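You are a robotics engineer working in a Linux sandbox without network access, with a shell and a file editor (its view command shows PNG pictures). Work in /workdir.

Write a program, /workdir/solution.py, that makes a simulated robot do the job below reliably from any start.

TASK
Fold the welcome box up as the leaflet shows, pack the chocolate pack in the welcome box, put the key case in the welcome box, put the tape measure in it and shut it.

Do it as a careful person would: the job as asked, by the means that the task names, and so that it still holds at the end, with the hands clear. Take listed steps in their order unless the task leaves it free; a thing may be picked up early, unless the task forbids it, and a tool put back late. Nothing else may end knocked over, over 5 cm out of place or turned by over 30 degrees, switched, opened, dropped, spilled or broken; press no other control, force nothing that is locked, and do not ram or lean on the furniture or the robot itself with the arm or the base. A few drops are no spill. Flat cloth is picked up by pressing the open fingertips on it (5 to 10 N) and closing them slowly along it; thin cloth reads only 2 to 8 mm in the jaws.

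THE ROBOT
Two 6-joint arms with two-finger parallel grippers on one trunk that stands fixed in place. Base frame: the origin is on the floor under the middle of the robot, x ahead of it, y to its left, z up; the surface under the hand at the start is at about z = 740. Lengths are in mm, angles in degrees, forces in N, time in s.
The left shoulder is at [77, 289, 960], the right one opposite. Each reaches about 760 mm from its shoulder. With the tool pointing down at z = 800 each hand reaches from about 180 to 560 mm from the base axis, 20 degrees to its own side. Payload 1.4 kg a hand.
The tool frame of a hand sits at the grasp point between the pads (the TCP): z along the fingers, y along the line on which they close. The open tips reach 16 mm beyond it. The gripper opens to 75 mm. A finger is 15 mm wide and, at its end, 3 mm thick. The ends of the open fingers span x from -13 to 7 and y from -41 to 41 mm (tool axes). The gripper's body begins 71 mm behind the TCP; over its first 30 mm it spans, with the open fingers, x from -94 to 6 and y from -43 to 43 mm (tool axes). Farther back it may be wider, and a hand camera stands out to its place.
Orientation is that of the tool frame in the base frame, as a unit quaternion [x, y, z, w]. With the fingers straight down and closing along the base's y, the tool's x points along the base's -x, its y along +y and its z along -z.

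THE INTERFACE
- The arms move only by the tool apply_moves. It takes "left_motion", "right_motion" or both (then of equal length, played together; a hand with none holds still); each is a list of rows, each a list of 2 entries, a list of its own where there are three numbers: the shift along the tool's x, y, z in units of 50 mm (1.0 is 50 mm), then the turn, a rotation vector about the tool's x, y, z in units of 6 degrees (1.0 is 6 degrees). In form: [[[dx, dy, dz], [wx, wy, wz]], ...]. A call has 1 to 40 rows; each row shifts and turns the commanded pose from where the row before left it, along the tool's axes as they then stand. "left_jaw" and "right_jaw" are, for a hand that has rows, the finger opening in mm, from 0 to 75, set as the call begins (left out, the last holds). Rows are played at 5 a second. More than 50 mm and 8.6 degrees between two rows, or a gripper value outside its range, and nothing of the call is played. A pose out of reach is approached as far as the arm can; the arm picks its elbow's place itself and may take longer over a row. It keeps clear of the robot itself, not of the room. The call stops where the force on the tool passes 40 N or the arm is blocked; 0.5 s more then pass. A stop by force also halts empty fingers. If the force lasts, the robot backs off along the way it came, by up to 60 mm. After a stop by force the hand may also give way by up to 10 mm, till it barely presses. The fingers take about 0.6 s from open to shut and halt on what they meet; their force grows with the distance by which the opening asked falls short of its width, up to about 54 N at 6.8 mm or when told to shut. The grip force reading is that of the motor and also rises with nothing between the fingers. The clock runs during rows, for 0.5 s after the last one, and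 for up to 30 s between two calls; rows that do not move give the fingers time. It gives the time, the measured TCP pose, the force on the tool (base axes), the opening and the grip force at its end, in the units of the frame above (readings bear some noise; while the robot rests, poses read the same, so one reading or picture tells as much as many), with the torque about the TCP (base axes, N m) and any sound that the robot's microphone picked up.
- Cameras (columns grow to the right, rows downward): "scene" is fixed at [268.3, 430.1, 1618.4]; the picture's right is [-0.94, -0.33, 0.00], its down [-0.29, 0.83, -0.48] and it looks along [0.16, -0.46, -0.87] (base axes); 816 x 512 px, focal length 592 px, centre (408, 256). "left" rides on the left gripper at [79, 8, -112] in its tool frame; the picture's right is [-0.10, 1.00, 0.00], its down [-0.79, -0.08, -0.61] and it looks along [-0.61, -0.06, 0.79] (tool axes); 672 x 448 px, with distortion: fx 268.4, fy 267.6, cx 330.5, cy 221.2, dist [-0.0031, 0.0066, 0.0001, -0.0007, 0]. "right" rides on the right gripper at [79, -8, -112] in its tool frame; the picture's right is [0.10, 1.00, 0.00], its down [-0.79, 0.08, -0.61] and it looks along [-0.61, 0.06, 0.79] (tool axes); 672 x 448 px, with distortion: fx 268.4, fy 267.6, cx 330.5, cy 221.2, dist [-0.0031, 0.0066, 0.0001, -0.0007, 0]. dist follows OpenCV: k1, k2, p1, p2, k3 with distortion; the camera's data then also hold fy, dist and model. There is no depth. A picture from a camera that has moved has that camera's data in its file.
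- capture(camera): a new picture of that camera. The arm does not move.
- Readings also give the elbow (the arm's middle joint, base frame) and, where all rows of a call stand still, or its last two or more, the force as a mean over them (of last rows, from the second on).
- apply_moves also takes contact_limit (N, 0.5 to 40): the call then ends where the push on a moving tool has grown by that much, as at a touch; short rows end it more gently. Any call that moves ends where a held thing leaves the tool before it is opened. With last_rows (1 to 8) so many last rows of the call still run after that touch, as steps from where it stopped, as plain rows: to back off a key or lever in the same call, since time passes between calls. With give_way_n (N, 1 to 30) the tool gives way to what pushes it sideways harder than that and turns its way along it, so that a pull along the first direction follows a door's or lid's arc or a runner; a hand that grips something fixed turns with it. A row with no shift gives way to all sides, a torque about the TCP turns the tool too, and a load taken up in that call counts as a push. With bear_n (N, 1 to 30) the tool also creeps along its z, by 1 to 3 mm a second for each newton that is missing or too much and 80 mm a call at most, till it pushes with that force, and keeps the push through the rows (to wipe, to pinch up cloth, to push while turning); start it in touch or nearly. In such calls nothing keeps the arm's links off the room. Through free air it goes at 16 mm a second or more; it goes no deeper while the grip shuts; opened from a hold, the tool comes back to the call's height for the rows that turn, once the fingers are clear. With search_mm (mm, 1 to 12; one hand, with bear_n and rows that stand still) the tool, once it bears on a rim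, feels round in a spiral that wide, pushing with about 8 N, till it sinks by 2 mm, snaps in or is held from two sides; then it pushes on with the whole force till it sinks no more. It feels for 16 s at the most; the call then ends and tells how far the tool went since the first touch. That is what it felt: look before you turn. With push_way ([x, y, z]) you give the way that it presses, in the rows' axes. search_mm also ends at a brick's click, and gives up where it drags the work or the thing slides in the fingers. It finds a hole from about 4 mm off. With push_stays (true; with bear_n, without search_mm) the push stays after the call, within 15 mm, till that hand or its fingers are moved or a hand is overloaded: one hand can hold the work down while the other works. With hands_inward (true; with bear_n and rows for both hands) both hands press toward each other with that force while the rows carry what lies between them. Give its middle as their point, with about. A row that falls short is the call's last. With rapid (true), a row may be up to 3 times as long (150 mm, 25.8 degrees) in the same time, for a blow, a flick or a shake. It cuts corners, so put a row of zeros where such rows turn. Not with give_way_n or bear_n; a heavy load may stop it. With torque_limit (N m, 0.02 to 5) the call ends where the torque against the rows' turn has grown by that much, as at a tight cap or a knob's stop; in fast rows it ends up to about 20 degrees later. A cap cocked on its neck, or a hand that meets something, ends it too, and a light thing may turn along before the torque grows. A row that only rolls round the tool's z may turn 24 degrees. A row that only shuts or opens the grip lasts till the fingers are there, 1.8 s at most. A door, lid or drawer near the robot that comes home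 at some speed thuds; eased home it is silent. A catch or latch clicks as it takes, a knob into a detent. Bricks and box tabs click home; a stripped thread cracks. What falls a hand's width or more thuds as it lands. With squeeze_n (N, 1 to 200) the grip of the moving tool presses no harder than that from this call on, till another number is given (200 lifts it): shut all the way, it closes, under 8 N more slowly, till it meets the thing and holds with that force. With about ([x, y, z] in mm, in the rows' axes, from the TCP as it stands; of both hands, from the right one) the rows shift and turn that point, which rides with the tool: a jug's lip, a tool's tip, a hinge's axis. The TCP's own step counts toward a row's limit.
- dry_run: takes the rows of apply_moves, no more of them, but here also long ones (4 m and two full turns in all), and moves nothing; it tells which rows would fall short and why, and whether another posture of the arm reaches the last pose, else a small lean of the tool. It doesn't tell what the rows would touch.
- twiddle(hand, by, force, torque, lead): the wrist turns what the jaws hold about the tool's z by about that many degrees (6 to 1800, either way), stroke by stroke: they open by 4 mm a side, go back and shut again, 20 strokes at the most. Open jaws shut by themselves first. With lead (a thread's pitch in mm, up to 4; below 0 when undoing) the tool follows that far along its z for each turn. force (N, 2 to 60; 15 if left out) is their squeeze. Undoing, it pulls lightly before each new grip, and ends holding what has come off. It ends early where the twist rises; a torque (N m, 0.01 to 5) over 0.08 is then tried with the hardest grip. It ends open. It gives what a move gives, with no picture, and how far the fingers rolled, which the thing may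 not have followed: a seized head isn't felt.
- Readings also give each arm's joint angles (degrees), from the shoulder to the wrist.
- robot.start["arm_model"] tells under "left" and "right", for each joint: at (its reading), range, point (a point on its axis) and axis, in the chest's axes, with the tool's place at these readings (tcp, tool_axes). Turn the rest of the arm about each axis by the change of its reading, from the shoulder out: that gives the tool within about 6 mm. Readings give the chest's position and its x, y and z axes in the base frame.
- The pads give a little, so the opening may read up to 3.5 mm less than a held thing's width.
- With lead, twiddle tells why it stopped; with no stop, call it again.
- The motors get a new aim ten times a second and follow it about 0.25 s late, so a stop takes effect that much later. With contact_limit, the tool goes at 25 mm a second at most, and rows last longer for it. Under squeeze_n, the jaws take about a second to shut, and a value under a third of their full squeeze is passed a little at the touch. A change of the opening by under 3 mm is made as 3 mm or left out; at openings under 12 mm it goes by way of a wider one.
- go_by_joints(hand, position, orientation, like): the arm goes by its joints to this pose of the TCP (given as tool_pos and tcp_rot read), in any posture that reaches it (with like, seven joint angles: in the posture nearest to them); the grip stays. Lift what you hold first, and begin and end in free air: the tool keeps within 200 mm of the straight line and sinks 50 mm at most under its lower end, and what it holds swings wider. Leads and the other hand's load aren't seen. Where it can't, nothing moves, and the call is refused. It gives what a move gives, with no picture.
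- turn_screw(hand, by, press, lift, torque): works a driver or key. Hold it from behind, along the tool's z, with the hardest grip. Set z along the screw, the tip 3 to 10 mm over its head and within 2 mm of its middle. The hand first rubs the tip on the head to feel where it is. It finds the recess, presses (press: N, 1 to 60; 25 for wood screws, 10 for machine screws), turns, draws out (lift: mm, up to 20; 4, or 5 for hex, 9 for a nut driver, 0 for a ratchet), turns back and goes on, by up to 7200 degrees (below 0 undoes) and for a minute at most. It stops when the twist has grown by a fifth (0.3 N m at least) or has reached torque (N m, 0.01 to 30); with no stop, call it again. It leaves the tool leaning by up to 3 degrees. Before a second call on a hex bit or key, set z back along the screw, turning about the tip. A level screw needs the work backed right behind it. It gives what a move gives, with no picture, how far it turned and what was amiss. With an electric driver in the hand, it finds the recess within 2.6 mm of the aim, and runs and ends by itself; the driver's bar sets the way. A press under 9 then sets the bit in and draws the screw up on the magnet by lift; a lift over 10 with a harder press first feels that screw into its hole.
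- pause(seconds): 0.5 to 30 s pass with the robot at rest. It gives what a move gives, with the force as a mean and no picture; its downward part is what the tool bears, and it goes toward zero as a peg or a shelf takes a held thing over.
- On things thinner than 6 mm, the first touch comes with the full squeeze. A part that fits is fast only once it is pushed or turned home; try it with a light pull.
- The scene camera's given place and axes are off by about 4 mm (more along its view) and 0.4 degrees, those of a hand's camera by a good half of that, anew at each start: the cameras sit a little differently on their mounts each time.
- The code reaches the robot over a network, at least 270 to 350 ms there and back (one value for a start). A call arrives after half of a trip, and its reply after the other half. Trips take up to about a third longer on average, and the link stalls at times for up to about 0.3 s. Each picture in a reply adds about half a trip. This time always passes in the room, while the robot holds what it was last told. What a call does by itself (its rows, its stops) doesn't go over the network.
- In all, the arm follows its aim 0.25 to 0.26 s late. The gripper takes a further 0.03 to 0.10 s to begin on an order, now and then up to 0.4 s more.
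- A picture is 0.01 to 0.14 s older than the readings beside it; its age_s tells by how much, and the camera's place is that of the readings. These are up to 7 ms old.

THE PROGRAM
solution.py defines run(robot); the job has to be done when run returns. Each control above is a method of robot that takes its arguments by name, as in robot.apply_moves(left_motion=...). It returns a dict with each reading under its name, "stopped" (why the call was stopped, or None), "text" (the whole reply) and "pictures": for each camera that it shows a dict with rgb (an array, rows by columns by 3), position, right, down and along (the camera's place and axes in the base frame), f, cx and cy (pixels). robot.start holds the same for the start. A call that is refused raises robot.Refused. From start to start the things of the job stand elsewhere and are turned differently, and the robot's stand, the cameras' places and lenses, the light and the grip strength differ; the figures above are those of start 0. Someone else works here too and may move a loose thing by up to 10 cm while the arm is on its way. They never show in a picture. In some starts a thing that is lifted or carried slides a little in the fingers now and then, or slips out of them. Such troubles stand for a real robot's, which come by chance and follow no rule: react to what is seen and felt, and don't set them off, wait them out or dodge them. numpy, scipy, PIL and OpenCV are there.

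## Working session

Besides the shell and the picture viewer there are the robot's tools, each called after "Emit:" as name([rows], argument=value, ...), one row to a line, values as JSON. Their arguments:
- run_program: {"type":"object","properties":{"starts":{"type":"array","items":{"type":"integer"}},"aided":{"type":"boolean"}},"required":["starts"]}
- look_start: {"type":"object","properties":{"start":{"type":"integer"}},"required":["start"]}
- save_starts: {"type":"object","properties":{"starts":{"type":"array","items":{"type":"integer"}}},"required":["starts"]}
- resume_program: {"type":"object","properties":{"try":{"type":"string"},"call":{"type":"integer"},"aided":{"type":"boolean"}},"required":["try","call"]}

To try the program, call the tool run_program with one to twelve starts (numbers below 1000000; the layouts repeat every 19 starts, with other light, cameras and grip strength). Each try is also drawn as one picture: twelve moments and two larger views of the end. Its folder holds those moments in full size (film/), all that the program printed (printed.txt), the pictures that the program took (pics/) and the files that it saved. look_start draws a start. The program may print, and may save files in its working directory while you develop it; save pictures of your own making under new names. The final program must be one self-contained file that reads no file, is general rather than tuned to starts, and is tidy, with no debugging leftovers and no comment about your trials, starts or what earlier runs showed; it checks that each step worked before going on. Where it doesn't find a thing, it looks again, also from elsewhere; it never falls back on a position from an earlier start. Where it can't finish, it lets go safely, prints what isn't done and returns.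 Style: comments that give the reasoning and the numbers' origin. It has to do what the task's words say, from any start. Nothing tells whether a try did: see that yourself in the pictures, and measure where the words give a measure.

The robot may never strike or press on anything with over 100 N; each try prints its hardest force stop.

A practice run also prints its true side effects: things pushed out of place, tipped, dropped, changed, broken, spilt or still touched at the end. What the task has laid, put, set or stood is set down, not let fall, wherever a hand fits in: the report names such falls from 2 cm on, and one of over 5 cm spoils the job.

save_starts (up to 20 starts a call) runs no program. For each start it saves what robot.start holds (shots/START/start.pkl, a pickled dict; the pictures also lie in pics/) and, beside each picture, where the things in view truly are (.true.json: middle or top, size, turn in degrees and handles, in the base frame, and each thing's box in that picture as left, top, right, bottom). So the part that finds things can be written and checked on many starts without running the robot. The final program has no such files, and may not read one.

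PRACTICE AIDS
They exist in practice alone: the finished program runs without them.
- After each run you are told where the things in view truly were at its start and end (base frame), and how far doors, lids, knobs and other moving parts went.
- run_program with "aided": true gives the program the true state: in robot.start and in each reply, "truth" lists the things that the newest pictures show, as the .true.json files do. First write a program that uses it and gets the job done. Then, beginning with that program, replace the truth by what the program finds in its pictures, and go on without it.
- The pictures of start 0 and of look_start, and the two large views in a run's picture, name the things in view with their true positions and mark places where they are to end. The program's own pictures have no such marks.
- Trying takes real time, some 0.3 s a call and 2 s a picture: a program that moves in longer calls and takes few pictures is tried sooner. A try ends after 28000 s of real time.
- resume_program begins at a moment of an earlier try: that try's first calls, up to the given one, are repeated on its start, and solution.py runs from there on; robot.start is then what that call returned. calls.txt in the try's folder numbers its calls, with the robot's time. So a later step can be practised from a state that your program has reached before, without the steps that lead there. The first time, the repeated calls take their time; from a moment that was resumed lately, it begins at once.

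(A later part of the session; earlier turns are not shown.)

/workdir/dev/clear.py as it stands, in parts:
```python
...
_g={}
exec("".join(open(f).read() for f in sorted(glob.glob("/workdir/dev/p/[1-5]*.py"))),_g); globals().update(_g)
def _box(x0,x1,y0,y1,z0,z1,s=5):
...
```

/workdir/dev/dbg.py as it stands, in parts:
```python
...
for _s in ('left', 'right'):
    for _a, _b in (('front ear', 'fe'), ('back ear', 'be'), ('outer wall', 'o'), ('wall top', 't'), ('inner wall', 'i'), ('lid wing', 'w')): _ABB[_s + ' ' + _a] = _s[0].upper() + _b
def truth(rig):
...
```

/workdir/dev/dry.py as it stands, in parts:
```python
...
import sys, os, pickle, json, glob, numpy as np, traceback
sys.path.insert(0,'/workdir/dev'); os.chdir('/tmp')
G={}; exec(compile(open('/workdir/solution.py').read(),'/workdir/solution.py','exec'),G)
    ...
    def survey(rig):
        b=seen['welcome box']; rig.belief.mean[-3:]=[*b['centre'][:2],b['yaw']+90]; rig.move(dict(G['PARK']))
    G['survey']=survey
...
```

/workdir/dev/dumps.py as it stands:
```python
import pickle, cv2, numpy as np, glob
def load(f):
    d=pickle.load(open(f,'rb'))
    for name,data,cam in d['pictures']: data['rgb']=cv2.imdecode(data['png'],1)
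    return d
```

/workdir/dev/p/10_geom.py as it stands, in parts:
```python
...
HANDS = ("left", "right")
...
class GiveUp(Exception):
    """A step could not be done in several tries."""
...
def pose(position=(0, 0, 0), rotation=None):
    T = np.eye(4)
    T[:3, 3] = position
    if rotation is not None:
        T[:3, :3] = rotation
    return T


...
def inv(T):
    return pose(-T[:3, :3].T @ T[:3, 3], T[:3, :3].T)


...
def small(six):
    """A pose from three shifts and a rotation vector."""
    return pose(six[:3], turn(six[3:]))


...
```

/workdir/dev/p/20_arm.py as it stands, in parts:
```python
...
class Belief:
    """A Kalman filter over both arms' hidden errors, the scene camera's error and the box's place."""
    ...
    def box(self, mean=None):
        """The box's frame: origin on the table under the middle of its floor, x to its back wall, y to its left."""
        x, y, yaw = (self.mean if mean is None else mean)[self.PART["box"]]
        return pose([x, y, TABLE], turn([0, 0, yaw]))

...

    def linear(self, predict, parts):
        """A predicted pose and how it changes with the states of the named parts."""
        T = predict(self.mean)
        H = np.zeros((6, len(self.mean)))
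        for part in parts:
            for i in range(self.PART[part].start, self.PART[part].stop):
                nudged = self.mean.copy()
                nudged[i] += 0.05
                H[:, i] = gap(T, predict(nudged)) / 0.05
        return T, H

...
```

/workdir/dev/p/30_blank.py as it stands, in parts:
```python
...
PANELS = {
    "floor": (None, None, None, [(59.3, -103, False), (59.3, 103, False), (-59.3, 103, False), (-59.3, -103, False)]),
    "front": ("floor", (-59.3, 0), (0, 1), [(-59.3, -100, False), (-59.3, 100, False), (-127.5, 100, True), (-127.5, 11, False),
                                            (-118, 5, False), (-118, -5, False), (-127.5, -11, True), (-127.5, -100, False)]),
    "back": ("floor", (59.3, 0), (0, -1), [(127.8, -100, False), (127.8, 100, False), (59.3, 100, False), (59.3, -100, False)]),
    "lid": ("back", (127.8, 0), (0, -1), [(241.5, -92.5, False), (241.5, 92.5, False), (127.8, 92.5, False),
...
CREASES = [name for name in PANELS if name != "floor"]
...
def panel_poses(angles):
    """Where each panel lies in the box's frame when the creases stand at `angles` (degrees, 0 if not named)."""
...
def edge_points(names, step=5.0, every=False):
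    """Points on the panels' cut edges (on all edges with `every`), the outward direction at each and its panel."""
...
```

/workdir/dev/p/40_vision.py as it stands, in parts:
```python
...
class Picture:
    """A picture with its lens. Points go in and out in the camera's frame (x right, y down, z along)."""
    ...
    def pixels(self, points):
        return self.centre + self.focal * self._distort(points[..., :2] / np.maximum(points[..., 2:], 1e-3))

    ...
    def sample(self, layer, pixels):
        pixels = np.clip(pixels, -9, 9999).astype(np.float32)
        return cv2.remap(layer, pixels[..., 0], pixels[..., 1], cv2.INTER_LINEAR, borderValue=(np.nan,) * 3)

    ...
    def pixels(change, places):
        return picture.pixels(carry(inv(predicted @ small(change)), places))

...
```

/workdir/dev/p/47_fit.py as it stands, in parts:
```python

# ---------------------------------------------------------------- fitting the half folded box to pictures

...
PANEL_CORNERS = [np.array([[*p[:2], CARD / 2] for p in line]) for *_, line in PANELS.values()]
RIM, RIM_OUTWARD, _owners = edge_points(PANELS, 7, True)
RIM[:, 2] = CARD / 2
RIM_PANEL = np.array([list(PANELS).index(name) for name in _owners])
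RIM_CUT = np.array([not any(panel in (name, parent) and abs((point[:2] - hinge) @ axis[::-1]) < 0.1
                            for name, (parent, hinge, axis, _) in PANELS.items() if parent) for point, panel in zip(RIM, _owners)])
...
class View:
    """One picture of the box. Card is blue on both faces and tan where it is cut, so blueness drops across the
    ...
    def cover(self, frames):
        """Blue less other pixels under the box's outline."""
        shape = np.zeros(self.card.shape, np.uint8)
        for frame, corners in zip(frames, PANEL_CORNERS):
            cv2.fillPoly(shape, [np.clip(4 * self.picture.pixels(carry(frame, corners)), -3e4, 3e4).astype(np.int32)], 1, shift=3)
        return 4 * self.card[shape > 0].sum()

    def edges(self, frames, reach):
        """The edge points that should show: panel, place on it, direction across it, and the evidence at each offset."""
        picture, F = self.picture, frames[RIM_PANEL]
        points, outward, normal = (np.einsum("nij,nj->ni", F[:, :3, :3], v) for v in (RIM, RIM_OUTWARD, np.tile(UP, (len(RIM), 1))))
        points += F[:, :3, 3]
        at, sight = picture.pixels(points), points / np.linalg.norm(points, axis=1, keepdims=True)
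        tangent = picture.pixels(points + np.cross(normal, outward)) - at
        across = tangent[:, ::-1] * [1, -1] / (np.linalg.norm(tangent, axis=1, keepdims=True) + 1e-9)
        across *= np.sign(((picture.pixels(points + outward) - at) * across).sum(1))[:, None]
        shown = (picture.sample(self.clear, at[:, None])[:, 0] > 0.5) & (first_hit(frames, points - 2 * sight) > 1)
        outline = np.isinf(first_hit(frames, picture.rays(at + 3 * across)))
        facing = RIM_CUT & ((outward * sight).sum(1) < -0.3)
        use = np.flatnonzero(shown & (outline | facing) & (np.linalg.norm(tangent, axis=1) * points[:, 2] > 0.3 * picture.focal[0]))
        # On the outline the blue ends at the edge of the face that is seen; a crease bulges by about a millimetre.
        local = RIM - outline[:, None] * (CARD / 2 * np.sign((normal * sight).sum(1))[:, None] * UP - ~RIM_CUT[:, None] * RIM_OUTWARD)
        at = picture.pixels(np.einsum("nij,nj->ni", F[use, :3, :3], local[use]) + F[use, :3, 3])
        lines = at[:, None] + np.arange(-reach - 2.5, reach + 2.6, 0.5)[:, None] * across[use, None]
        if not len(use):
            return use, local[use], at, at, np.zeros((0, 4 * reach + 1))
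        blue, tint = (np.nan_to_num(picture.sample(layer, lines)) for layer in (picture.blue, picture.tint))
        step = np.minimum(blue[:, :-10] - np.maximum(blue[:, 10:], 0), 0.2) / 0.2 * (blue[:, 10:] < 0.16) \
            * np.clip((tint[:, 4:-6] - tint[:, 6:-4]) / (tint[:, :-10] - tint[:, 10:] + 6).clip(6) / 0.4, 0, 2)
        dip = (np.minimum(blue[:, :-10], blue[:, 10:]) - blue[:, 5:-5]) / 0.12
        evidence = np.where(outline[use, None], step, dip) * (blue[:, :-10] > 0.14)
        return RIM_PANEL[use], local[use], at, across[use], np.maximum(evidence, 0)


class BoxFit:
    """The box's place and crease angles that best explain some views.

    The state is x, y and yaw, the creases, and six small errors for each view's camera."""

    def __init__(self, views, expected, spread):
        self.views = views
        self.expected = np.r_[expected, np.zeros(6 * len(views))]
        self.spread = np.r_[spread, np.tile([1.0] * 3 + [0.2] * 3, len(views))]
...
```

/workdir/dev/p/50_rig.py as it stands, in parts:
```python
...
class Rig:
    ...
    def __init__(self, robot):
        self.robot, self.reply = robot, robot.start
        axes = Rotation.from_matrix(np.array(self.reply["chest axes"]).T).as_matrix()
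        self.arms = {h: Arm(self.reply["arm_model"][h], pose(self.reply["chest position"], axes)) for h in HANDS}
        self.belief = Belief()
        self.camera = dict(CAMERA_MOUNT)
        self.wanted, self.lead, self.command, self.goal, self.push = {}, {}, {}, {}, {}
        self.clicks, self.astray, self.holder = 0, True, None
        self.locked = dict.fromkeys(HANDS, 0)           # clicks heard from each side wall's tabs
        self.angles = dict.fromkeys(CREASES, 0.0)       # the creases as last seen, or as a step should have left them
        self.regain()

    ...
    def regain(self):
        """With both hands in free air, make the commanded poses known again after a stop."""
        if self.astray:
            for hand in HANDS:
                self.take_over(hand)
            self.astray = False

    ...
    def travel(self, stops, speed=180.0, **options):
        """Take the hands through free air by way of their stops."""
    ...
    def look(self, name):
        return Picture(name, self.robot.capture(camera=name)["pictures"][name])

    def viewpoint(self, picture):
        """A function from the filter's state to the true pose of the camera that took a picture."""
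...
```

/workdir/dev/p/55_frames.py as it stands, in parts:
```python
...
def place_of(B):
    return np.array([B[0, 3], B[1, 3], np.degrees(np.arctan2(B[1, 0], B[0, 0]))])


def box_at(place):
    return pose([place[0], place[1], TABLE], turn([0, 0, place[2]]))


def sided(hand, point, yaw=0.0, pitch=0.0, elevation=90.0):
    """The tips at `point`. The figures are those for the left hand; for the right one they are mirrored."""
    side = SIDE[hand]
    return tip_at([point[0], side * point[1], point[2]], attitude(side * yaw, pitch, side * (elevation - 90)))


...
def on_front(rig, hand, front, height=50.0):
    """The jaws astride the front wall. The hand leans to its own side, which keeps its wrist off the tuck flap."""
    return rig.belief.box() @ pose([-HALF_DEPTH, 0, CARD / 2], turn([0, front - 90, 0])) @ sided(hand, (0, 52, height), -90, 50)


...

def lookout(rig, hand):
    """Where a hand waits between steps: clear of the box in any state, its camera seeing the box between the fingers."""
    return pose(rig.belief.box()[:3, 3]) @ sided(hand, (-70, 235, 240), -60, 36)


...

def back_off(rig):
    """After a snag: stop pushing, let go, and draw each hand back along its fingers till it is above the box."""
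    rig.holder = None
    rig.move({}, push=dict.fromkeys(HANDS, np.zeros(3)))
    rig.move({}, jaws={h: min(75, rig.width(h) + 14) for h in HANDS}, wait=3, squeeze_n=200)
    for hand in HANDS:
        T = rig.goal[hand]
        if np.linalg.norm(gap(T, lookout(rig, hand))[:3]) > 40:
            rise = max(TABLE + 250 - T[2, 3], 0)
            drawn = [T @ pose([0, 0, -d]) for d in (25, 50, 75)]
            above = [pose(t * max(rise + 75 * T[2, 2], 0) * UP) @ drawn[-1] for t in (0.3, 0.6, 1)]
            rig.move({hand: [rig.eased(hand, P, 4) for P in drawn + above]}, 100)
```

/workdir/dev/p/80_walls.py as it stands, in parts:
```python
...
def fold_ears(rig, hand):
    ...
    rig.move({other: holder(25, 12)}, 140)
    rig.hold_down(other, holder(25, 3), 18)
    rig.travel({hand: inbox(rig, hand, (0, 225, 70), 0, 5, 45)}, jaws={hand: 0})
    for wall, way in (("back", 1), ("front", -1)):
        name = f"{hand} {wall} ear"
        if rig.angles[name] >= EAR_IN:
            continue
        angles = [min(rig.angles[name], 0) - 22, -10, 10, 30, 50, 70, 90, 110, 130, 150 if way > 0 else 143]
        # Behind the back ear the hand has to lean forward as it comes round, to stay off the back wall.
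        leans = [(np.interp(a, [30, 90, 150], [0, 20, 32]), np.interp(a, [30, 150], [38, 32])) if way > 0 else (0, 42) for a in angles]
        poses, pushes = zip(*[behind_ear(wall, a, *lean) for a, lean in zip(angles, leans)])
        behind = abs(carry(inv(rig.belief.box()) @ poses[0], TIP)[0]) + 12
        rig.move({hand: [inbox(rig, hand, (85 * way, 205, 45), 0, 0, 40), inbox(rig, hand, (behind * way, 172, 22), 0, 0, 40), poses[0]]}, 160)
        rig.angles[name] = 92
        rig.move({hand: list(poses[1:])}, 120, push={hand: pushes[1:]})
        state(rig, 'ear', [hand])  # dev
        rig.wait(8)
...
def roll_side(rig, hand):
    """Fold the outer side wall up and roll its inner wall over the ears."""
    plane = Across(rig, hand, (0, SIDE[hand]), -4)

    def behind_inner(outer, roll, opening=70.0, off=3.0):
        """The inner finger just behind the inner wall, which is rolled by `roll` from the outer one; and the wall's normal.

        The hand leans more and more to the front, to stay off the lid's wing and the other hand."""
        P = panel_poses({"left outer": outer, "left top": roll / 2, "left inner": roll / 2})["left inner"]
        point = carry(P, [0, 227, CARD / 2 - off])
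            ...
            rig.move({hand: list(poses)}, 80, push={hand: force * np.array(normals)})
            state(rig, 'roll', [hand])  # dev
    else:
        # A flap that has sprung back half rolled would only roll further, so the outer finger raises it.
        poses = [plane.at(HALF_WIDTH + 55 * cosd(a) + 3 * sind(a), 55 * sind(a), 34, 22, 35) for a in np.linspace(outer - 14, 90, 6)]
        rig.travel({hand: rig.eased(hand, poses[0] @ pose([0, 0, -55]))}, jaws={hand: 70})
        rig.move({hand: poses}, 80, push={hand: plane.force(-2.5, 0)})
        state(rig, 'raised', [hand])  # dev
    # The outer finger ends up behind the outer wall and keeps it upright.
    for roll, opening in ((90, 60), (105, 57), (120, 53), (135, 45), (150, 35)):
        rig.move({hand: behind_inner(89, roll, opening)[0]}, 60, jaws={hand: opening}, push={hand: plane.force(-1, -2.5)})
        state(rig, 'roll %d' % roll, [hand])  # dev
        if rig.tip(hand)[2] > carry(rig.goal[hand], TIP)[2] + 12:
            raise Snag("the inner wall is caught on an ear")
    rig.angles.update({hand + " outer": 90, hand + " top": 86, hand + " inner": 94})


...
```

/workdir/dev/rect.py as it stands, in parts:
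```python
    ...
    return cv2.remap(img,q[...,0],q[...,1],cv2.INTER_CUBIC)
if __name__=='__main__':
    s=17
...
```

View /tmp/a.png

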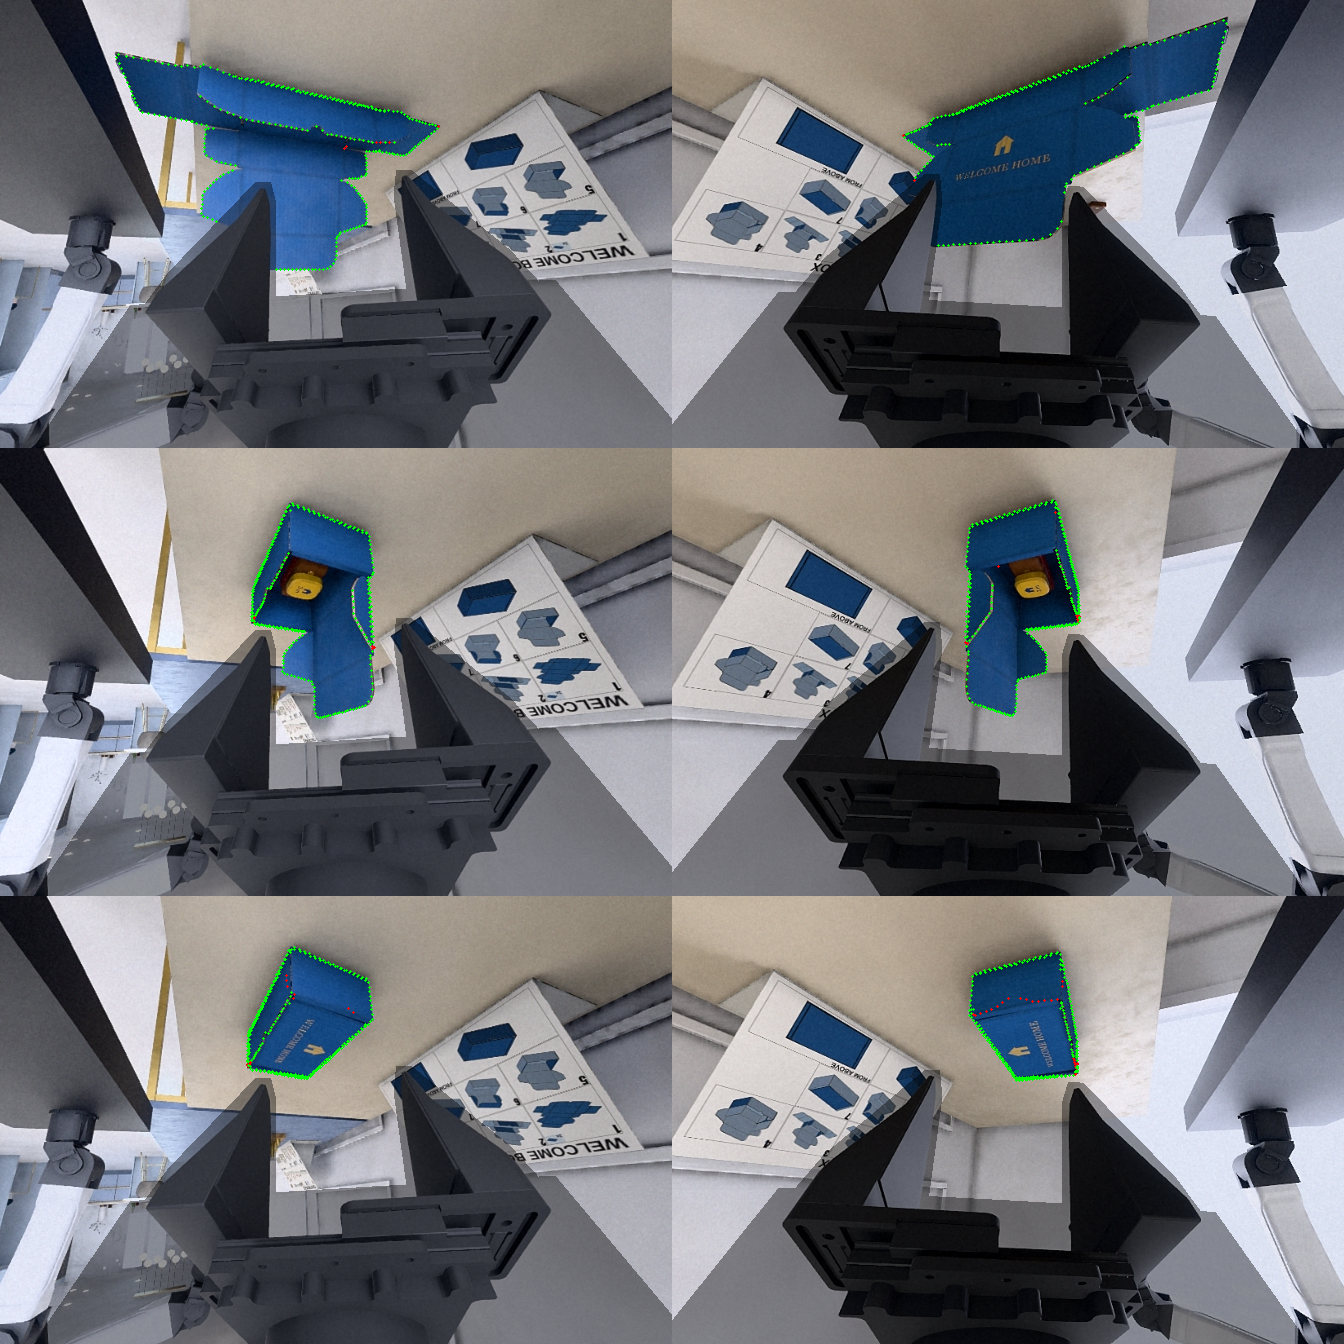

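```bash
cd /workdir; python3 - <<'E'
p='dev/p/47_fit.py'; s=open(p).read()
s=s.replace('''    def edges(self, frames, reach):
        """The edge points that should show: panel, place on it, direction across it, and the evidence at each offset."""''','''    def edges(self, frames, reach, wanted):
        """The `wanted` edge points that should show: panel, place on it, pixel, direction across, evidence at each offset."""''')
s=s.replace("shown = (picture.sample(self.clear","shown = wanted & (picture.sample(self.clear")
i=s.index("class BoxFit")
s=s[:i]+'''# The angles that each kind of crease can have come to rest at.
CREASE_RANGE = {"front": (-6, 102), "back": (-6, 102), "lid": (-42, 96), "tuck": (-24, 102), "ear": (-36, 120),
                "outer": (0, 96), "inner": (-12, 108), "wing": (-18, 108)}


class BoxFit:
    """The box's place and crease angles that best explain some views.

    The state is x, y and yaw, the creases, and six small errors for each view's camera. `fixed` names creases that
    cannot move, `covered` panels that lie between others."""

    def __init__(self, views, place, angles, place_spread, fixed, covered):
        self.views, self.free = views, [name for name in CREASES if name not in fixed]
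        self.wanted = ~np.isin(np.array(list(PANELS))[RIM_PANEL], covered)
        self.expected = np.r_[place, [angles[name] for name in CREASES], np.zeros(6 * len(views))]
        self.spread = np.r_[place_spread, [0.3 if name in fixed else 8 for name in CREASES], np.tile([1.0] * 3 + [0.2] * 3, len(views))]
        self.state = self.expected.copy()

    def angles(self, state):
        return dict(zip(CREASES, state[3:]))

    def frames(self, state):
        poses = box_at(state[:3]) @ np.array(list(panel_poses(self.angles(state)).values()))
        return [inv(view.camera @ small(error)) @ poses for view, error in zip(self.views, state[3 + len(CREASES):].reshape(-1, 6))]

    def worth(self, state, reach):
        """A log likelihood of sorts; with no `reach` (pixels) from the outline's area alone."""
        total = -2 * np.log1p(((state - self.expected) / self.spread) ** 2 / 3).sum()
        for view, frames in zip(self.views, self.frames(state)):
            total += view.cover(frames) / 40
            if reach:
                evidence = view.edges(frames, reach, self.wanted)[4]
                total += (np.minimum(evidence, 1) * (1 - 0.5 * np.linspace(-1, 1, evidence.shape[1]) ** 2)).max(1).sum() - 0.35 * len(evidence)
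        return total

    def choose(self, states, reach):
        states = [self.state, *states]
        self.state = states[np.argmax([self.worth(state, reach) for state in states])]

    def climb(self):
        """Pattern search for the box's place on the outline's area."""
        steps = np.eye(3, len(self.state)) * [[1], [1], [0.5]]
        for size in (12, 6, 3):
            for _ in range(12):
                before = self.state
                self.choose([before + sign * size * step for step in steps for sign in (1, -1)], 0)
                if self.state is before:
                    break

    def cast_about(self):
        """Look for the box's place far from where it was expected."""
        grid = np.stack(np.meshgrid([-70, -35, 0, 35, 70], [-70, -35, 0, 35, 70], np.arange(-90, 91, 15)), -1).reshape(-1, 3)
        self.choose(self.state + grid @ np.eye(3, len(self.state)), 0)
        self.climb()

    def with_creases(self, angles):
        state = self.state.copy()
        for name, angle in angles.items():
            state[3 + CREASES.index(name)] = angle
            if name.endswith("inner"):      # the narrow top between the two side walls cannot be told from the inner one
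                state[2 + CREASES.index(name)] = angle
        return state

    def sweep(self, name):
        """Try a crease at every angle: first together with the one that it carries, by area; then alone, by its edges."""
        def values(name, step):
            low, high = CREASE_RANGE[name.split()[-1]]
            return np.arange(low, high + 1, step)

        child = {"back": "lid", "lid": "tuck"}.get(name, name.replace("outer", "inner"))
        if child != name and child in self.free:
            self.choose([self.with_creases({name: a, child: b}) for a in values(name, 8) for b in values(child, 12)], 0)
        self.choose([self.with_creases({name: a}) for a in values(name, 6)], 4)

    def refine(self, reaches):
        """Gauss-Newton on the edge points. Notes the share of them that fit, and whether any panel's mostly do not."""
        for reach in reaches:
            found = []
            for view, frames in zip(self.views, self.frames(self.state)):
                panels, local, at, across, evidence = view.edges(frames, reach, self.wanted)
                offsets = np.linspace(-reach, reach, evidence.shape[1])
                near = (evidence * (1 - 0.5 * (offsets / reach) ** 2)).argmax(1)
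                peak = evidence * (abs(offsets - offsets[near, None]) < 1.1)
                offset = (peak ** 2 @ offsets) / ((peak ** 2).sum(1) + 1e-9)
                found.append((panels, local, across, (at * across).sum(1) + offset, peak.max(1) > 0.4))
            good = np.concatenate([f[4] for f in found])

            def misses(state):
                return np.concatenate([
                    (view.picture.pixels(np.einsum("nij,nj->ni", F[panels, :3, :3], local) + F[panels, :3, 3]) * across).sum(1) - goal
                    for view, F, (panels, local, across, goal, _) in zip(self.views, self.frames(state), found)])[good]

            miss = misses(self.state)
            J = np.stack([misses(self.state + 0.01 * e) - miss for e in np.eye(len(self.state))], 1) / 0.01
            change = np.zeros(len(self.state))
            for _ in range(5):
                weight = 1 / (1 + ((miss + J @ change) / (reach / 4)) ** 2) / max(1, reach / 3) ** 2
                off = self.state + change - self.expected
                pull = 1 / (self.spread ** 2 + off ** 2 / 3)
                self.cov = np.linalg.inv(J.T @ (weight[:, None] * J) + np.diag(pull))
                change -= self.cov @ (J.T @ (weight * (miss + J @ change)) + pull * off)
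            self.state = self.state + change
        good[good] = abs(miss + J @ change) < 1.2
        panels = np.concatenate([f[0] for f in found])
        shown, fitting = (np.bincount(p, minlength=len(PANELS)) for p in (panels, panels[good]))
        self.share = good.sum() / max(len(good), 150)
        self.sound = self.share > 0.85 and (fitting >= 0.6 * shown - 2).all()

    def solve(self, earlier):
        """Fit from the expected state; if that leaves doubt, search from there and from the `earlier` angles."""
        self.climb()
        self.refine([10, 6, 4, 3, 3])
        results = [self.state]
        for angles, wide in ((self.angles(self.expected), False), (earlier, False), (self.angles(self.expected), True), (earlier, True)):
            if self.sound or wide and self.share > 0.7:
                break
            self.state = np.r_[self.expected[:3], [angles[name] for name in CREASES], self.expected[3 + len(CREASES):]]
            self.cast_about() if wide else self.climb()
            for _ in range(2):
                for name in self.free:
                    if not name.endswith("top"):
                        self.sweep(name)
                self.climb()
                self.refine([10, 6, 4, 3])
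                results.append(self.state)
                if self.sound:
                    break
            self.choose(results, 3)
            self.refine([3])
'''
open(p,'w').write(s)
p='dev/p/55_frames.py'; s=open(p).read()
i=s.index("def lookout"); j=s.index("def back_off")
s=s[:i]+'''def lookout(rig, hand, variant=0):
    """Where a hand waits between steps: clear of the box in any state, its camera seeing the box between the fingers."""
    figures = [((-70, 235, 240), -60, 36), ((-30, 280, 270), -80, 36), ((-90, 200, 290), -45, 25)][variant]
    return pose(rig.belief.box()[:3, 3]) @ sided(hand, *figures)


def fit_box(rig, pictures):
    """Learn the box's place and the angles of its creases from pictures. Tells whether they showed it."""
    fixed, covered = [], []
    for hand in HANDS:
        if rig.locked[hand] >= 2:
            covered += [f"{hand} {panel}" for panel in ("front ear", "back ear", "inner")]
            fixed += covered + [f"{hand} outer", f"{hand} top", "front", "back"]
    rig.angles.update(dict.fromkeys(fixed, 89.6))
    if min(rig.locked.values()) < 2 <= max(rig.locked.values()):
        rig.angles.update(front=88, back=88)
    part = Belief.PART["box"]
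    views = [View(p, rig.viewpoint(p)(rig.belief.mean), rig.camera.get(p.name)) for p in pictures]
    fit = BoxFit(views, rig.belief.mean[part], rig.angles, np.sqrt(np.diag(rig.belief.cov)[part]) + 2, fixed, covered)
    fit.solve({**rig.seen, **{name: rig.angles[name] for name in fixed}})
    rig.fit = fit  # dev
    if fit.share < 0.6:
        return False
    rig.belief.box_seen(fit.state[:3], fit.cov[:3, :3])
    rig.angles.update(fit.angles(fit.state))
    rig.seen = dict(rig.angles)
    return True


def inspect(rig):
    """Look at the box from both sides, and from elsewhere if need be. Gives the pictures."""
    for variant in range(3):
        rig.travel({hand: lookout(rig, hand, variant) for hand in HANDS}, jaws=dict.fromkeys(HANDS, 75), squeeze_n=200, wait=1)
        rig.regain()
        pictures = [rig.look(name) for name in HANDS + ("scene",) * (variant > 0)]
        if fit_box(rig, pictures):
            state(rig, 'inspected', [])  # dev
            return pictures
    raise GiveUp("finding the box again")


'''+s[j:]
open(p,'w').write(s)
p='dev/p/20_arm.py'; s=open(p).read()
s=s.replace('''    def linear(self''','''    def box_seen(self, place, cov):
        part = self.PART["box"]
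        self.cov[part, :], self.cov[:, part] = 0, 0
        self.mean[part], self.cov[part, part] = place, cov

    def linear(self''')
open(p,'w').write(s)
p='dev/p/50_rig.py'; s=open(p).read()
s=s.replace('''        self.angles = dict.fromkeys(CREASES, 0.0)       # the creases as last seen, or as a step should have left them
''','''        self.seen = dict.fromkeys(CREASES, 0.0)         # the creases' angles as last seen
        self.angles = dict(self.seen)                   # and as the steps since then should have left them
''')
open(p,'w').write(s)
E
cat > dev/vt.py <<'E'
"""Offline test of the box fit on dumps. Modes: -n normal, -p expect the previous state, -x expect the next state, -far"""
import sys, os, time, types; sys.path.insert(0,'/workdir/dev')
from dumps import *
exec("".join(open(f).read() for f in sorted(glob.glob("/workdir/dev/p/[1-5]*.py"))))
np.set_printoptions(precision=1, suppress=True, linewidth=220)
N={'front wall': 'front', 'back wall': 'back', 'lid': 'lid', 'tuck flap': 'tuck'}
for s in HANDS:
    for a, b in (('front ear', 'front ear'), ('back ear', 'back ear'), ('outer wall', 'outer'), ('wall top', 'top'), ('inner wall', 'inner'), ('lid wing', 'wing')): N[s + ' ' + a] = s + ' ' + b
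AB={c:(''.join(w[0] for w in c.split()).capitalize() if ' ' in c else c) for c in CREASES}
def truth_of(d,fresh=6):
    b=d['known']['welcome box']; p=place_of(d['gauge']@box_at([*b['centre'][:2],b['yaw']+90]))
    p[2]=d['place'][2]+(p[2]-d['place'][2]+90)%180-90
    return p,{v:d['known']['welcome box '+k]['now'] for k,v in N.items() if d['fresh'].get('welcome box '+k,-99)>=d['n']-fresh}
def fake(d,place=None,angles=None,seen=None):
    rig=types.SimpleNamespace(belief=Belief(),angles=dict(angles or d['angles']),camera=d['camera'])
    rig.seen=dict(seen or d.get('seen',rig.angles)); t=truth_of(d,999)[1]
    rig.locked=d.get('locked') or {h:2*(t.get(h+' top',0)>80 and t.get(h+' outer',0)>85) for h in HANDS}
    rig.belief.box_seen(d['place'] if place is None else place,d['cov'] if 'locked' in d else np.diag([25,25,9.]))
    cams={n:cam for n,_,cam in d['pictures']}; rig.viewpoint=lambda p:lambda m:cams[p.name]
    return rig,[Picture(n,data) for n,data,_ in d['pictures']]
def draw(fit,d,scale=1):
    ims=[]
    for v,F,(n,data,_) in list(zip(fit.views,fit.frames(fit.state),d['pictures']))[:2]:
        im=cv2.resize((data['rgb'][...,::-1]*(0.6+0.4*v.clear[...,None])).astype(np.uint8),None,fx=scale,fy=scale,interpolation=cv2.INTER_CUBIC)
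        _,_,at,_,e=v.edges(F,2,fit.wanted)
        for p,g in zip(at,e.max(1)): cv2.circle(im,tuple(np.round((p+.5)*scale-.5).astype(int).tolist()),1,(0,255,0) if g>.4 else (0,0,255),-1)
        ims.append(im[:300*scale])
    return np.hstack(ims)
def report(f,fit,d,extra='',lim=2.5):
    p,a=truth_of(d); e={c:fit.state[3+i]-a[c] for i,c in enumerate(CREASES) if c in a}
    for h in HANDS:
        if h+' top' in e and h+' inner' in e: e[h+' inner']+=e.pop(h+' top')
    print(f[-19:-8],fit.state[:3]-p,'q%.2f%s'%(fit.share,' ' if fit.sound else '?'),extra,' '.join('%s=%d%+d'%(AB[c],a[c],round(x)) for c,x in e.items() if abs(x)>lim))
if __name__=='__main__':
    ims=[]; fs=[a for a in sys.argv[1:] if a[0]!='-']; ds=[load(f) for f in fs]; rng=np.random.default_rng(0)
    for k,(f,d) in enumerate(zip(fs,ds)):
        t=time.time(); full=lambda d:{**d['angles'],**truth_of(d,999)[1]}
        prev=full(ds[max(k-1,0)]); nxt=full(ds[min(k+1,len(ds)-1)])
        place=d['place']+rng.uniform(-1,1,3)*([60,60,50] if '-far' in sys.argv else [12,12,7] if '-off' in sys.argv else 0)
        if '-p' in sys.argv: rig,ps=fake(d,place,prev,prev)
        elif '-x' in sys.argv: rig,ps=fake(d,place,nxt,prev)
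        else: rig,ps=fake(d,place,None,prev)
        fit_box(rig,ps); report(f,rig.fit,d,'t%.1f'%(time.time()-t)); ims.append(draw(rig.fit,d))
    cv2.imwrite('/tmp/a.png',np.vstack(ims[:4]))
E
python3 dev/vt.py runs/061_start5/d*_box.pkl & python3 dev/vt.py runs/061_start1/d*_box.pkl > /tmp/o1; wait; cat /tmp/o1
```

```text
start5/d064 [ 0.6 -0.9  0.5] q0.87? t12.0 
start5/d097 [ 1.4 -0.4  0.7] q0.95  t0.2 
start5/d119 [ 1.2  0.7 -0.2] q0.98  t0.2 
start5/d128 [0.  0.3 0.6] q0.93  t0.2 
start5/d137 [ 0.7  0.5 -0.2] q0.90? t11.6 
start5/d156 [ 0.7 -0.9  0.4] q0.80? t11.4 
start5/d175 [-2.5 -1.2 -0.3] q0.84? t11.5 lid=-6-3
start5/d187 [1.9 1.  0.6] q0.95  t0.2 
start5/d236 [1.2 1.  0.1] q0.96  t0.2 
start5/d248 [1.5 1.3 0.1] q0.96  t0.2 
start5/d297 [ 0.3 -0.  -0.1] q0.96  t0.2 
start5/d313 [ 1.1 -0.4 -0.1] q0.96  t0.2 
start5/d333 [ 0.8 -0.1 -0.1] q0.96  t0.1 
start5/d352 [0.9 0.8 0.3] q0.96  t0.2 
start5/d364 [ 0.3 -0.1  0.1] q0.95  t0.1 
start5/d377 [ 0.8 -0.1  0.4] q0.97  t0.1 lid=5-3
start5/d388 [ 0.9 -0.2  0.2] q0.90  t0.1 
start5/d406 [ 0.9  0.3 -0.4] q0.90  t0.1 lid=91-6 Rw=89+4
start1/d065 [ 1.3  0.7 -0.6] q0.88? t12.0 
start1/d098 [ 0.9 -0.6 -0.1] q0.95  t0.2 
start1/d120 [ 1.1  0.4 -0.7] q0.99  t0.2 
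start1/d129 [ 0.4  0.5 -0. ] q0.93  t0.2 
start1/d138 [ 1.3  0.1 -0.5] q0.88? t11.5 
start1/d157 [ 1.1  1.6 -0. ] q0.87? t11.6 back=73+3 Ro=0-3 Ri=0+5
start1/d176 [-2.9  2.  -0.4] q0.79? t11.5 back=71+3 lid=-3-3
start1/d188 [ 1.1  1.1 -0.1] q0.96  t0.2 
start1/d230 [0.1 0.  0.1] q0.89? t11.2 Lfe=89+4 Lbe=84-7 Lo=51+38 Li=51+56
start1/d259 [-1.5 -0.  -0.6] q0.90? t11.5 Lbe=89-12 Li=109-18
start1/d279 [ 0.1  0.4 -0.6] q0.89? t11.6 Lfe=87+3 Lo=51+13 Li=62+62
start1/d294 [-0.3  0.5 -0.7] q0.88  t3.2 Lfe=87+4 Lbe=84-3 Lo=50+10 Li=62-9
```

```bash
cd /workdir; python3 dev/vt.py runs/061_start1/d{065,176,230,279}_box.pkl >/dev/null
```

```text
(no output)
```

View /tmp/a.png

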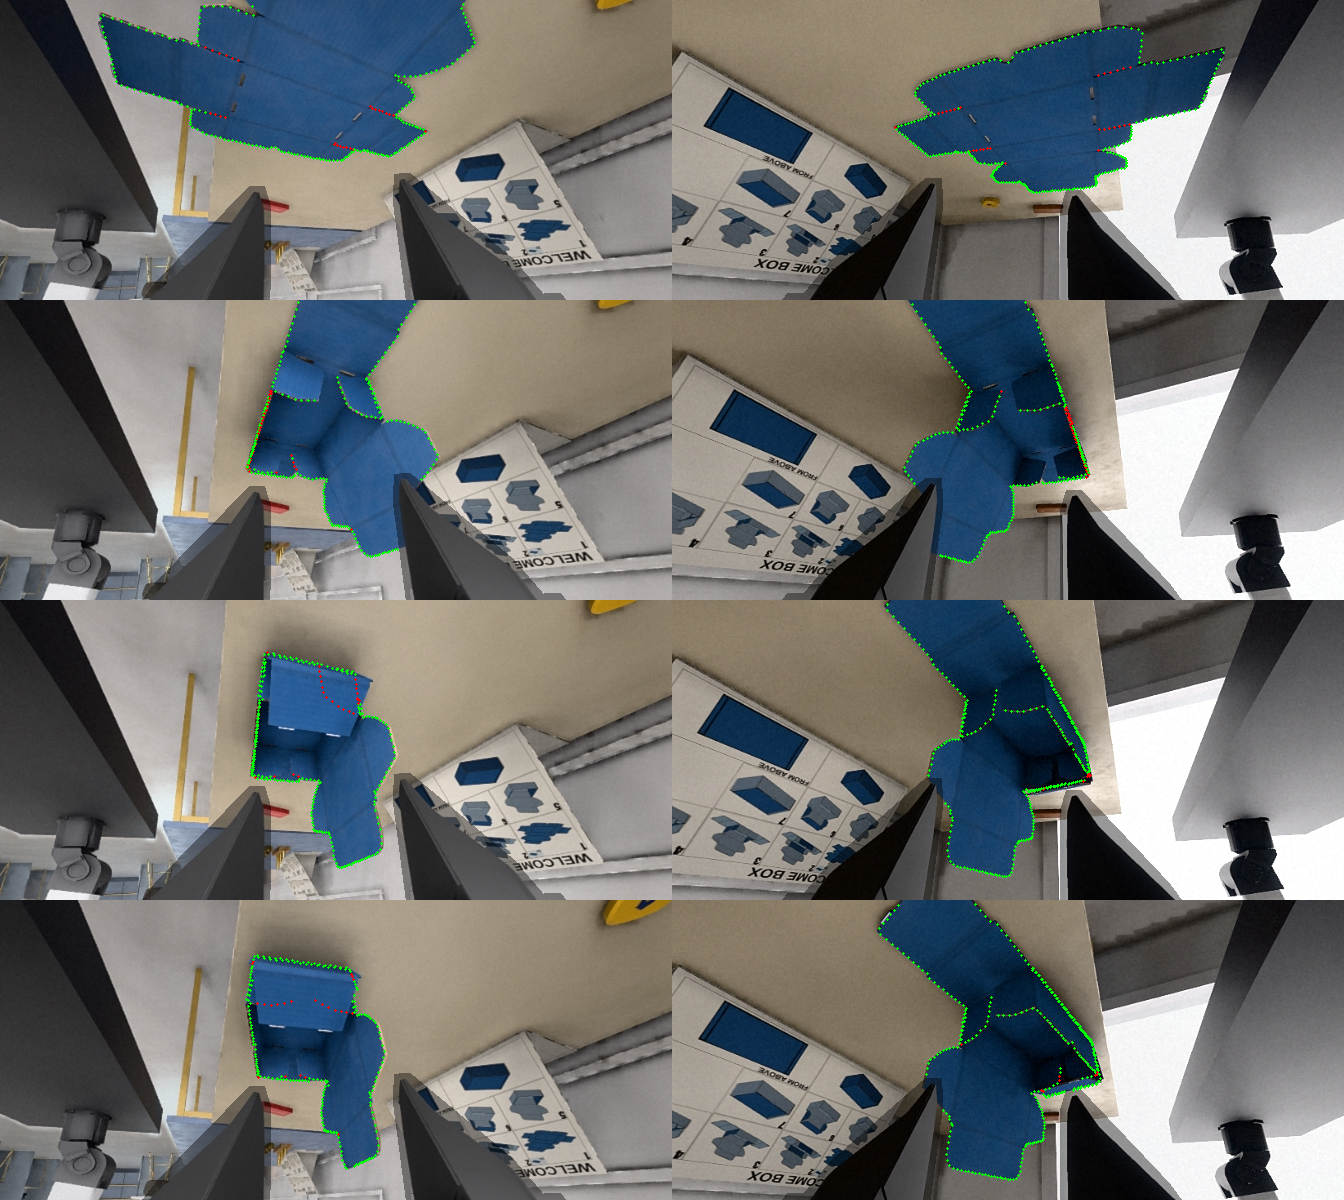

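```bash
cd /workdir; python3 - <<'E'
p='dev/p/47_fit.py'; s=open(p).read()
s=s.replace('''RIM, RIM_OUTWARD, _owners = edge_points(PANELS, 7, True)
''','''RIM, RIM_OUTWARD, _owners = edge_points(PANELS, 7, True)
_slit = (abs(abs(RIM[:, 0]) - 61) < 2) & (abs(abs(RIM[:, 1]) - 128) < 28)     # between an ear and a side wall; too narrow to show
RIM, RIM_OUTWARD, _owners = RIM[~_slit], RIM_OUTWARD[~_slit], _owners[~_slit]
''')
s=s.replace('''        use = np.flatnonzero(shown & (outline | facing) &''','''        shown &= abs((normal * sight).sum(1)) > 0.1
        use = np.flatnonzero(shown & (outline | facing) &''')
s=s.replace("        self.sound =","        self.table = {n: (int(a), int(b)) for n, a, b in zip(PANELS, fitting, shown) if a < 0.75 * b}  # dev\n        self.sound =")
open(p,'w').write(s)
p='dev/vt.py'; s=open(p).read()
s=s.replace("if abs(x)>lim))","if abs(x)>lim),fit.table if '-v' in sys.argv else '')")
open(p,'w').write(s)
E
python3 dev/vt.py -v runs/061_start5/d*_box.pkl & python3 dev/vt.py -v runs/061_start1/d*_box.pkl > /tmp/o1; wait; cat /tmp/o1
```

```text
start5/d064 [ 0.6 -0.9  0.5] q0.98  t0.2  {'floor': (0, 1)}
start5/d097 [ 1.3 -0.4  0.7] q0.99  t0.2  {}
start5/d119 [ 1.1  0.5 -0.1] q0.98  t0.2 Lfe=-9+4 {'left front ear': (2, 4)}
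start5/d128 [0.2 0.4 0.6] q0.96  t0.2  {'back': (1, 2), 'lid': (3, 5)}
start5/d137 [ 0.8  0.6 -0.1] q0.93  t0.2  {'left top': (2, 3)}
start5/d156 [ 0.8 -1.1  0.3] q0.88  t0.2  {'floor': (29, 49), 'left front ear': (19, 32), 'left outer': (4, 6)}
start5/d175 [ 7.5 -0.5 -0.3] q0.88  t0.2 front=76-5 back=72+4 lid=-6-4 Lfe=91-5 Rfe=91-7 Lo=0-3 Ro=0-3 Li=0+3 Ri=0+3 {'left front ear': (22, 32), 'left outer': (2, 4), 'right outer': (2, 4)}
start5/d187 [2.1 0.8 0.7] q0.95  t0.2  {'left front ear': (13, 21), 'right front ear': (10, 19)}
start5/d236 [1.5 1.  0.2] q0.97  t0.2  {}
start5/d248 [1.8 1.  0.2] q0.98  t0.2  {'right front ear': (11, 15)}
start5/d297 [ 0.4 -0.1 -0.1] q0.97  t0.2  {}
start5/d313 [ 1.2 -0.4 -0.1] q0.96  t0.2  {}
start5/d333 [ 0.9 -0.1 -0. ] q0.96  t0.1  {}
start5/d352 [0.9 0.7 0.3] q0.97  t0.2  {}
start5/d364 [ 0.1 -0.1  0.1] q0.95  t0.2  {}
start5/d377 [ 1.2 -0.1  0.4] q0.98  t0.2 lid=5-3 {}
start5/d388 [ 1.5 -0.3  0.3] q0.96  t0.2 Rw=89+3 {'back': (2, 3)}
start5/d406 [ 1.1  0.6 -0.3] q0.91  t0.2 lid=91-7 Rw=89+4 {'left wing': (7, 14), 'right wing': (7, 14)}
start1/d065 [ 1.2  0.9 -0.6] q0.98  t0.2  {'floor': (0, 1), 'back': (1, 2)}
start1/d098 [ 1.  -0.5 -0.1] q0.99  t0.2  {}
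start1/d120 [ 1.1  0.6 -0.7] q0.99  t0.2  {}
start1/d129 [ 0.7  0.3 -0. ] q0.96  t0.2  {}
start1/d138 [ 1.2 -0.1 -0.6] q0.95  t0.2  {'back': (1, 2)}
start1/d157 [ 5.   1.7 -0.2] q0.91  t0.2 front=76-3 back=73+4 lid=-3-4 Lfe=90-3 Ro=0-4 Ri=0+6 {'left front ear': (23, 32), 'right front ear': (16, 23), 'left outer': (2, 4), 'right outer': (5, 7)}
start1/d176 [ 0.8  0.  -0.3] q0.81? t12.0  {'floor': (12, 48), 'left front ear': (16, 32), 'right front ear': (19, 32), 'left outer': (3, 5)}
start1/d188 [ 1.4  1.1 -0.1] q0.95  t0.2  {'left front ear': (11, 19), 'right front ear': (11, 19)}
start1/d230 [0.5 0.  0.1] q0.91? t11.6 Lo=51+38 Li=51+57 {'left front ear': (17, 25), 'left back ear': (3, 11), 'left top': (12, 18), 'left inner': (11, 15)}
start1/d259 [-0.  -0.4 -0.7] q0.94? t12.2 Lfe=89-3 Lbe=89-5 Li=109-17 {'left front ear': (13, 19), 'left back ear': (2, 10)}
start1/d279 [-0.4  0.8 -0.6] q0.90? t12.4 Lfe=87+8 Lbe=84+13 Lo=51+52 Li=62+47 {'left front ear': (18, 30), 'left back ear': (6, 21)}
start1/d294 [-0.6  0.4 -0.6] q0.93  t8.8 Lfe=87+3 Lbe=84-3 {'left front ear': (10, 18), 'left back ear': (10, 15)}
```

```bash
cd /workdir; cat > /tmp/z.py <<'E'
import sys; sys.argv=['x']+sys.argv[1:]
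exec(open('/workdir/dev/vt.py').read().split("if __name__")[0])
d=load(sys.argv[1]); rig,ps=fake(d); print(d['place'],truth_of(d)[0],{AB[k]:round(v) for k,v in d['angles'].items()}); fit_box(rig,ps); fit=rig.fit; report(sys.argv[1],fit,d); print(fit.state[19:])
def crop(im): return np.hstack([im[:800,3*200:3*450],im[:800,3*(672+220):3*(672+470)]])
a=crop(draw(fit,d,3))
p,t=truth_of(d,999); fit.state=np.r_[p,[t.get(c,d['angles'][c]) for c in CREASES],np.zeros(12)]
cv2.imwrite('/tmp/a.png',np.vstack([a,crop(draw(fit,d,3))]))
E
python3 /tmp/z.py runs/061_start5/d175_box.pkl
```

```text
[408.6  -2.6   0.2] [409.6   0.4   0.2] {'front': 79, 'back': 71, 'lid': -6, 'tuck': -1, 'Lfe': 91, 'Rfe': 92, 'Lbe': 91, 'Rbe': 92, 'Lo': 0, 'Ro': 0, 'Lt': 0, 'Rt': 0, 'Li': 0, 'Ri': 0, 'Lw': 0, 'Rw': 0}
start5/d175 [ 7.5 -0.5 -0.3] q0.88   front=76-5 back=72+4 lid=-6-4 Lfe=91-5 Rfe=91-7 Lo=0-3 Ro=0-3 Li=0+3 Ri=0+3 
[ 0.1 -0.2 -1.   0.  -0.1  1.1 -0.6  0.3 -1.  -0.2 -0.1 -0.7]
```

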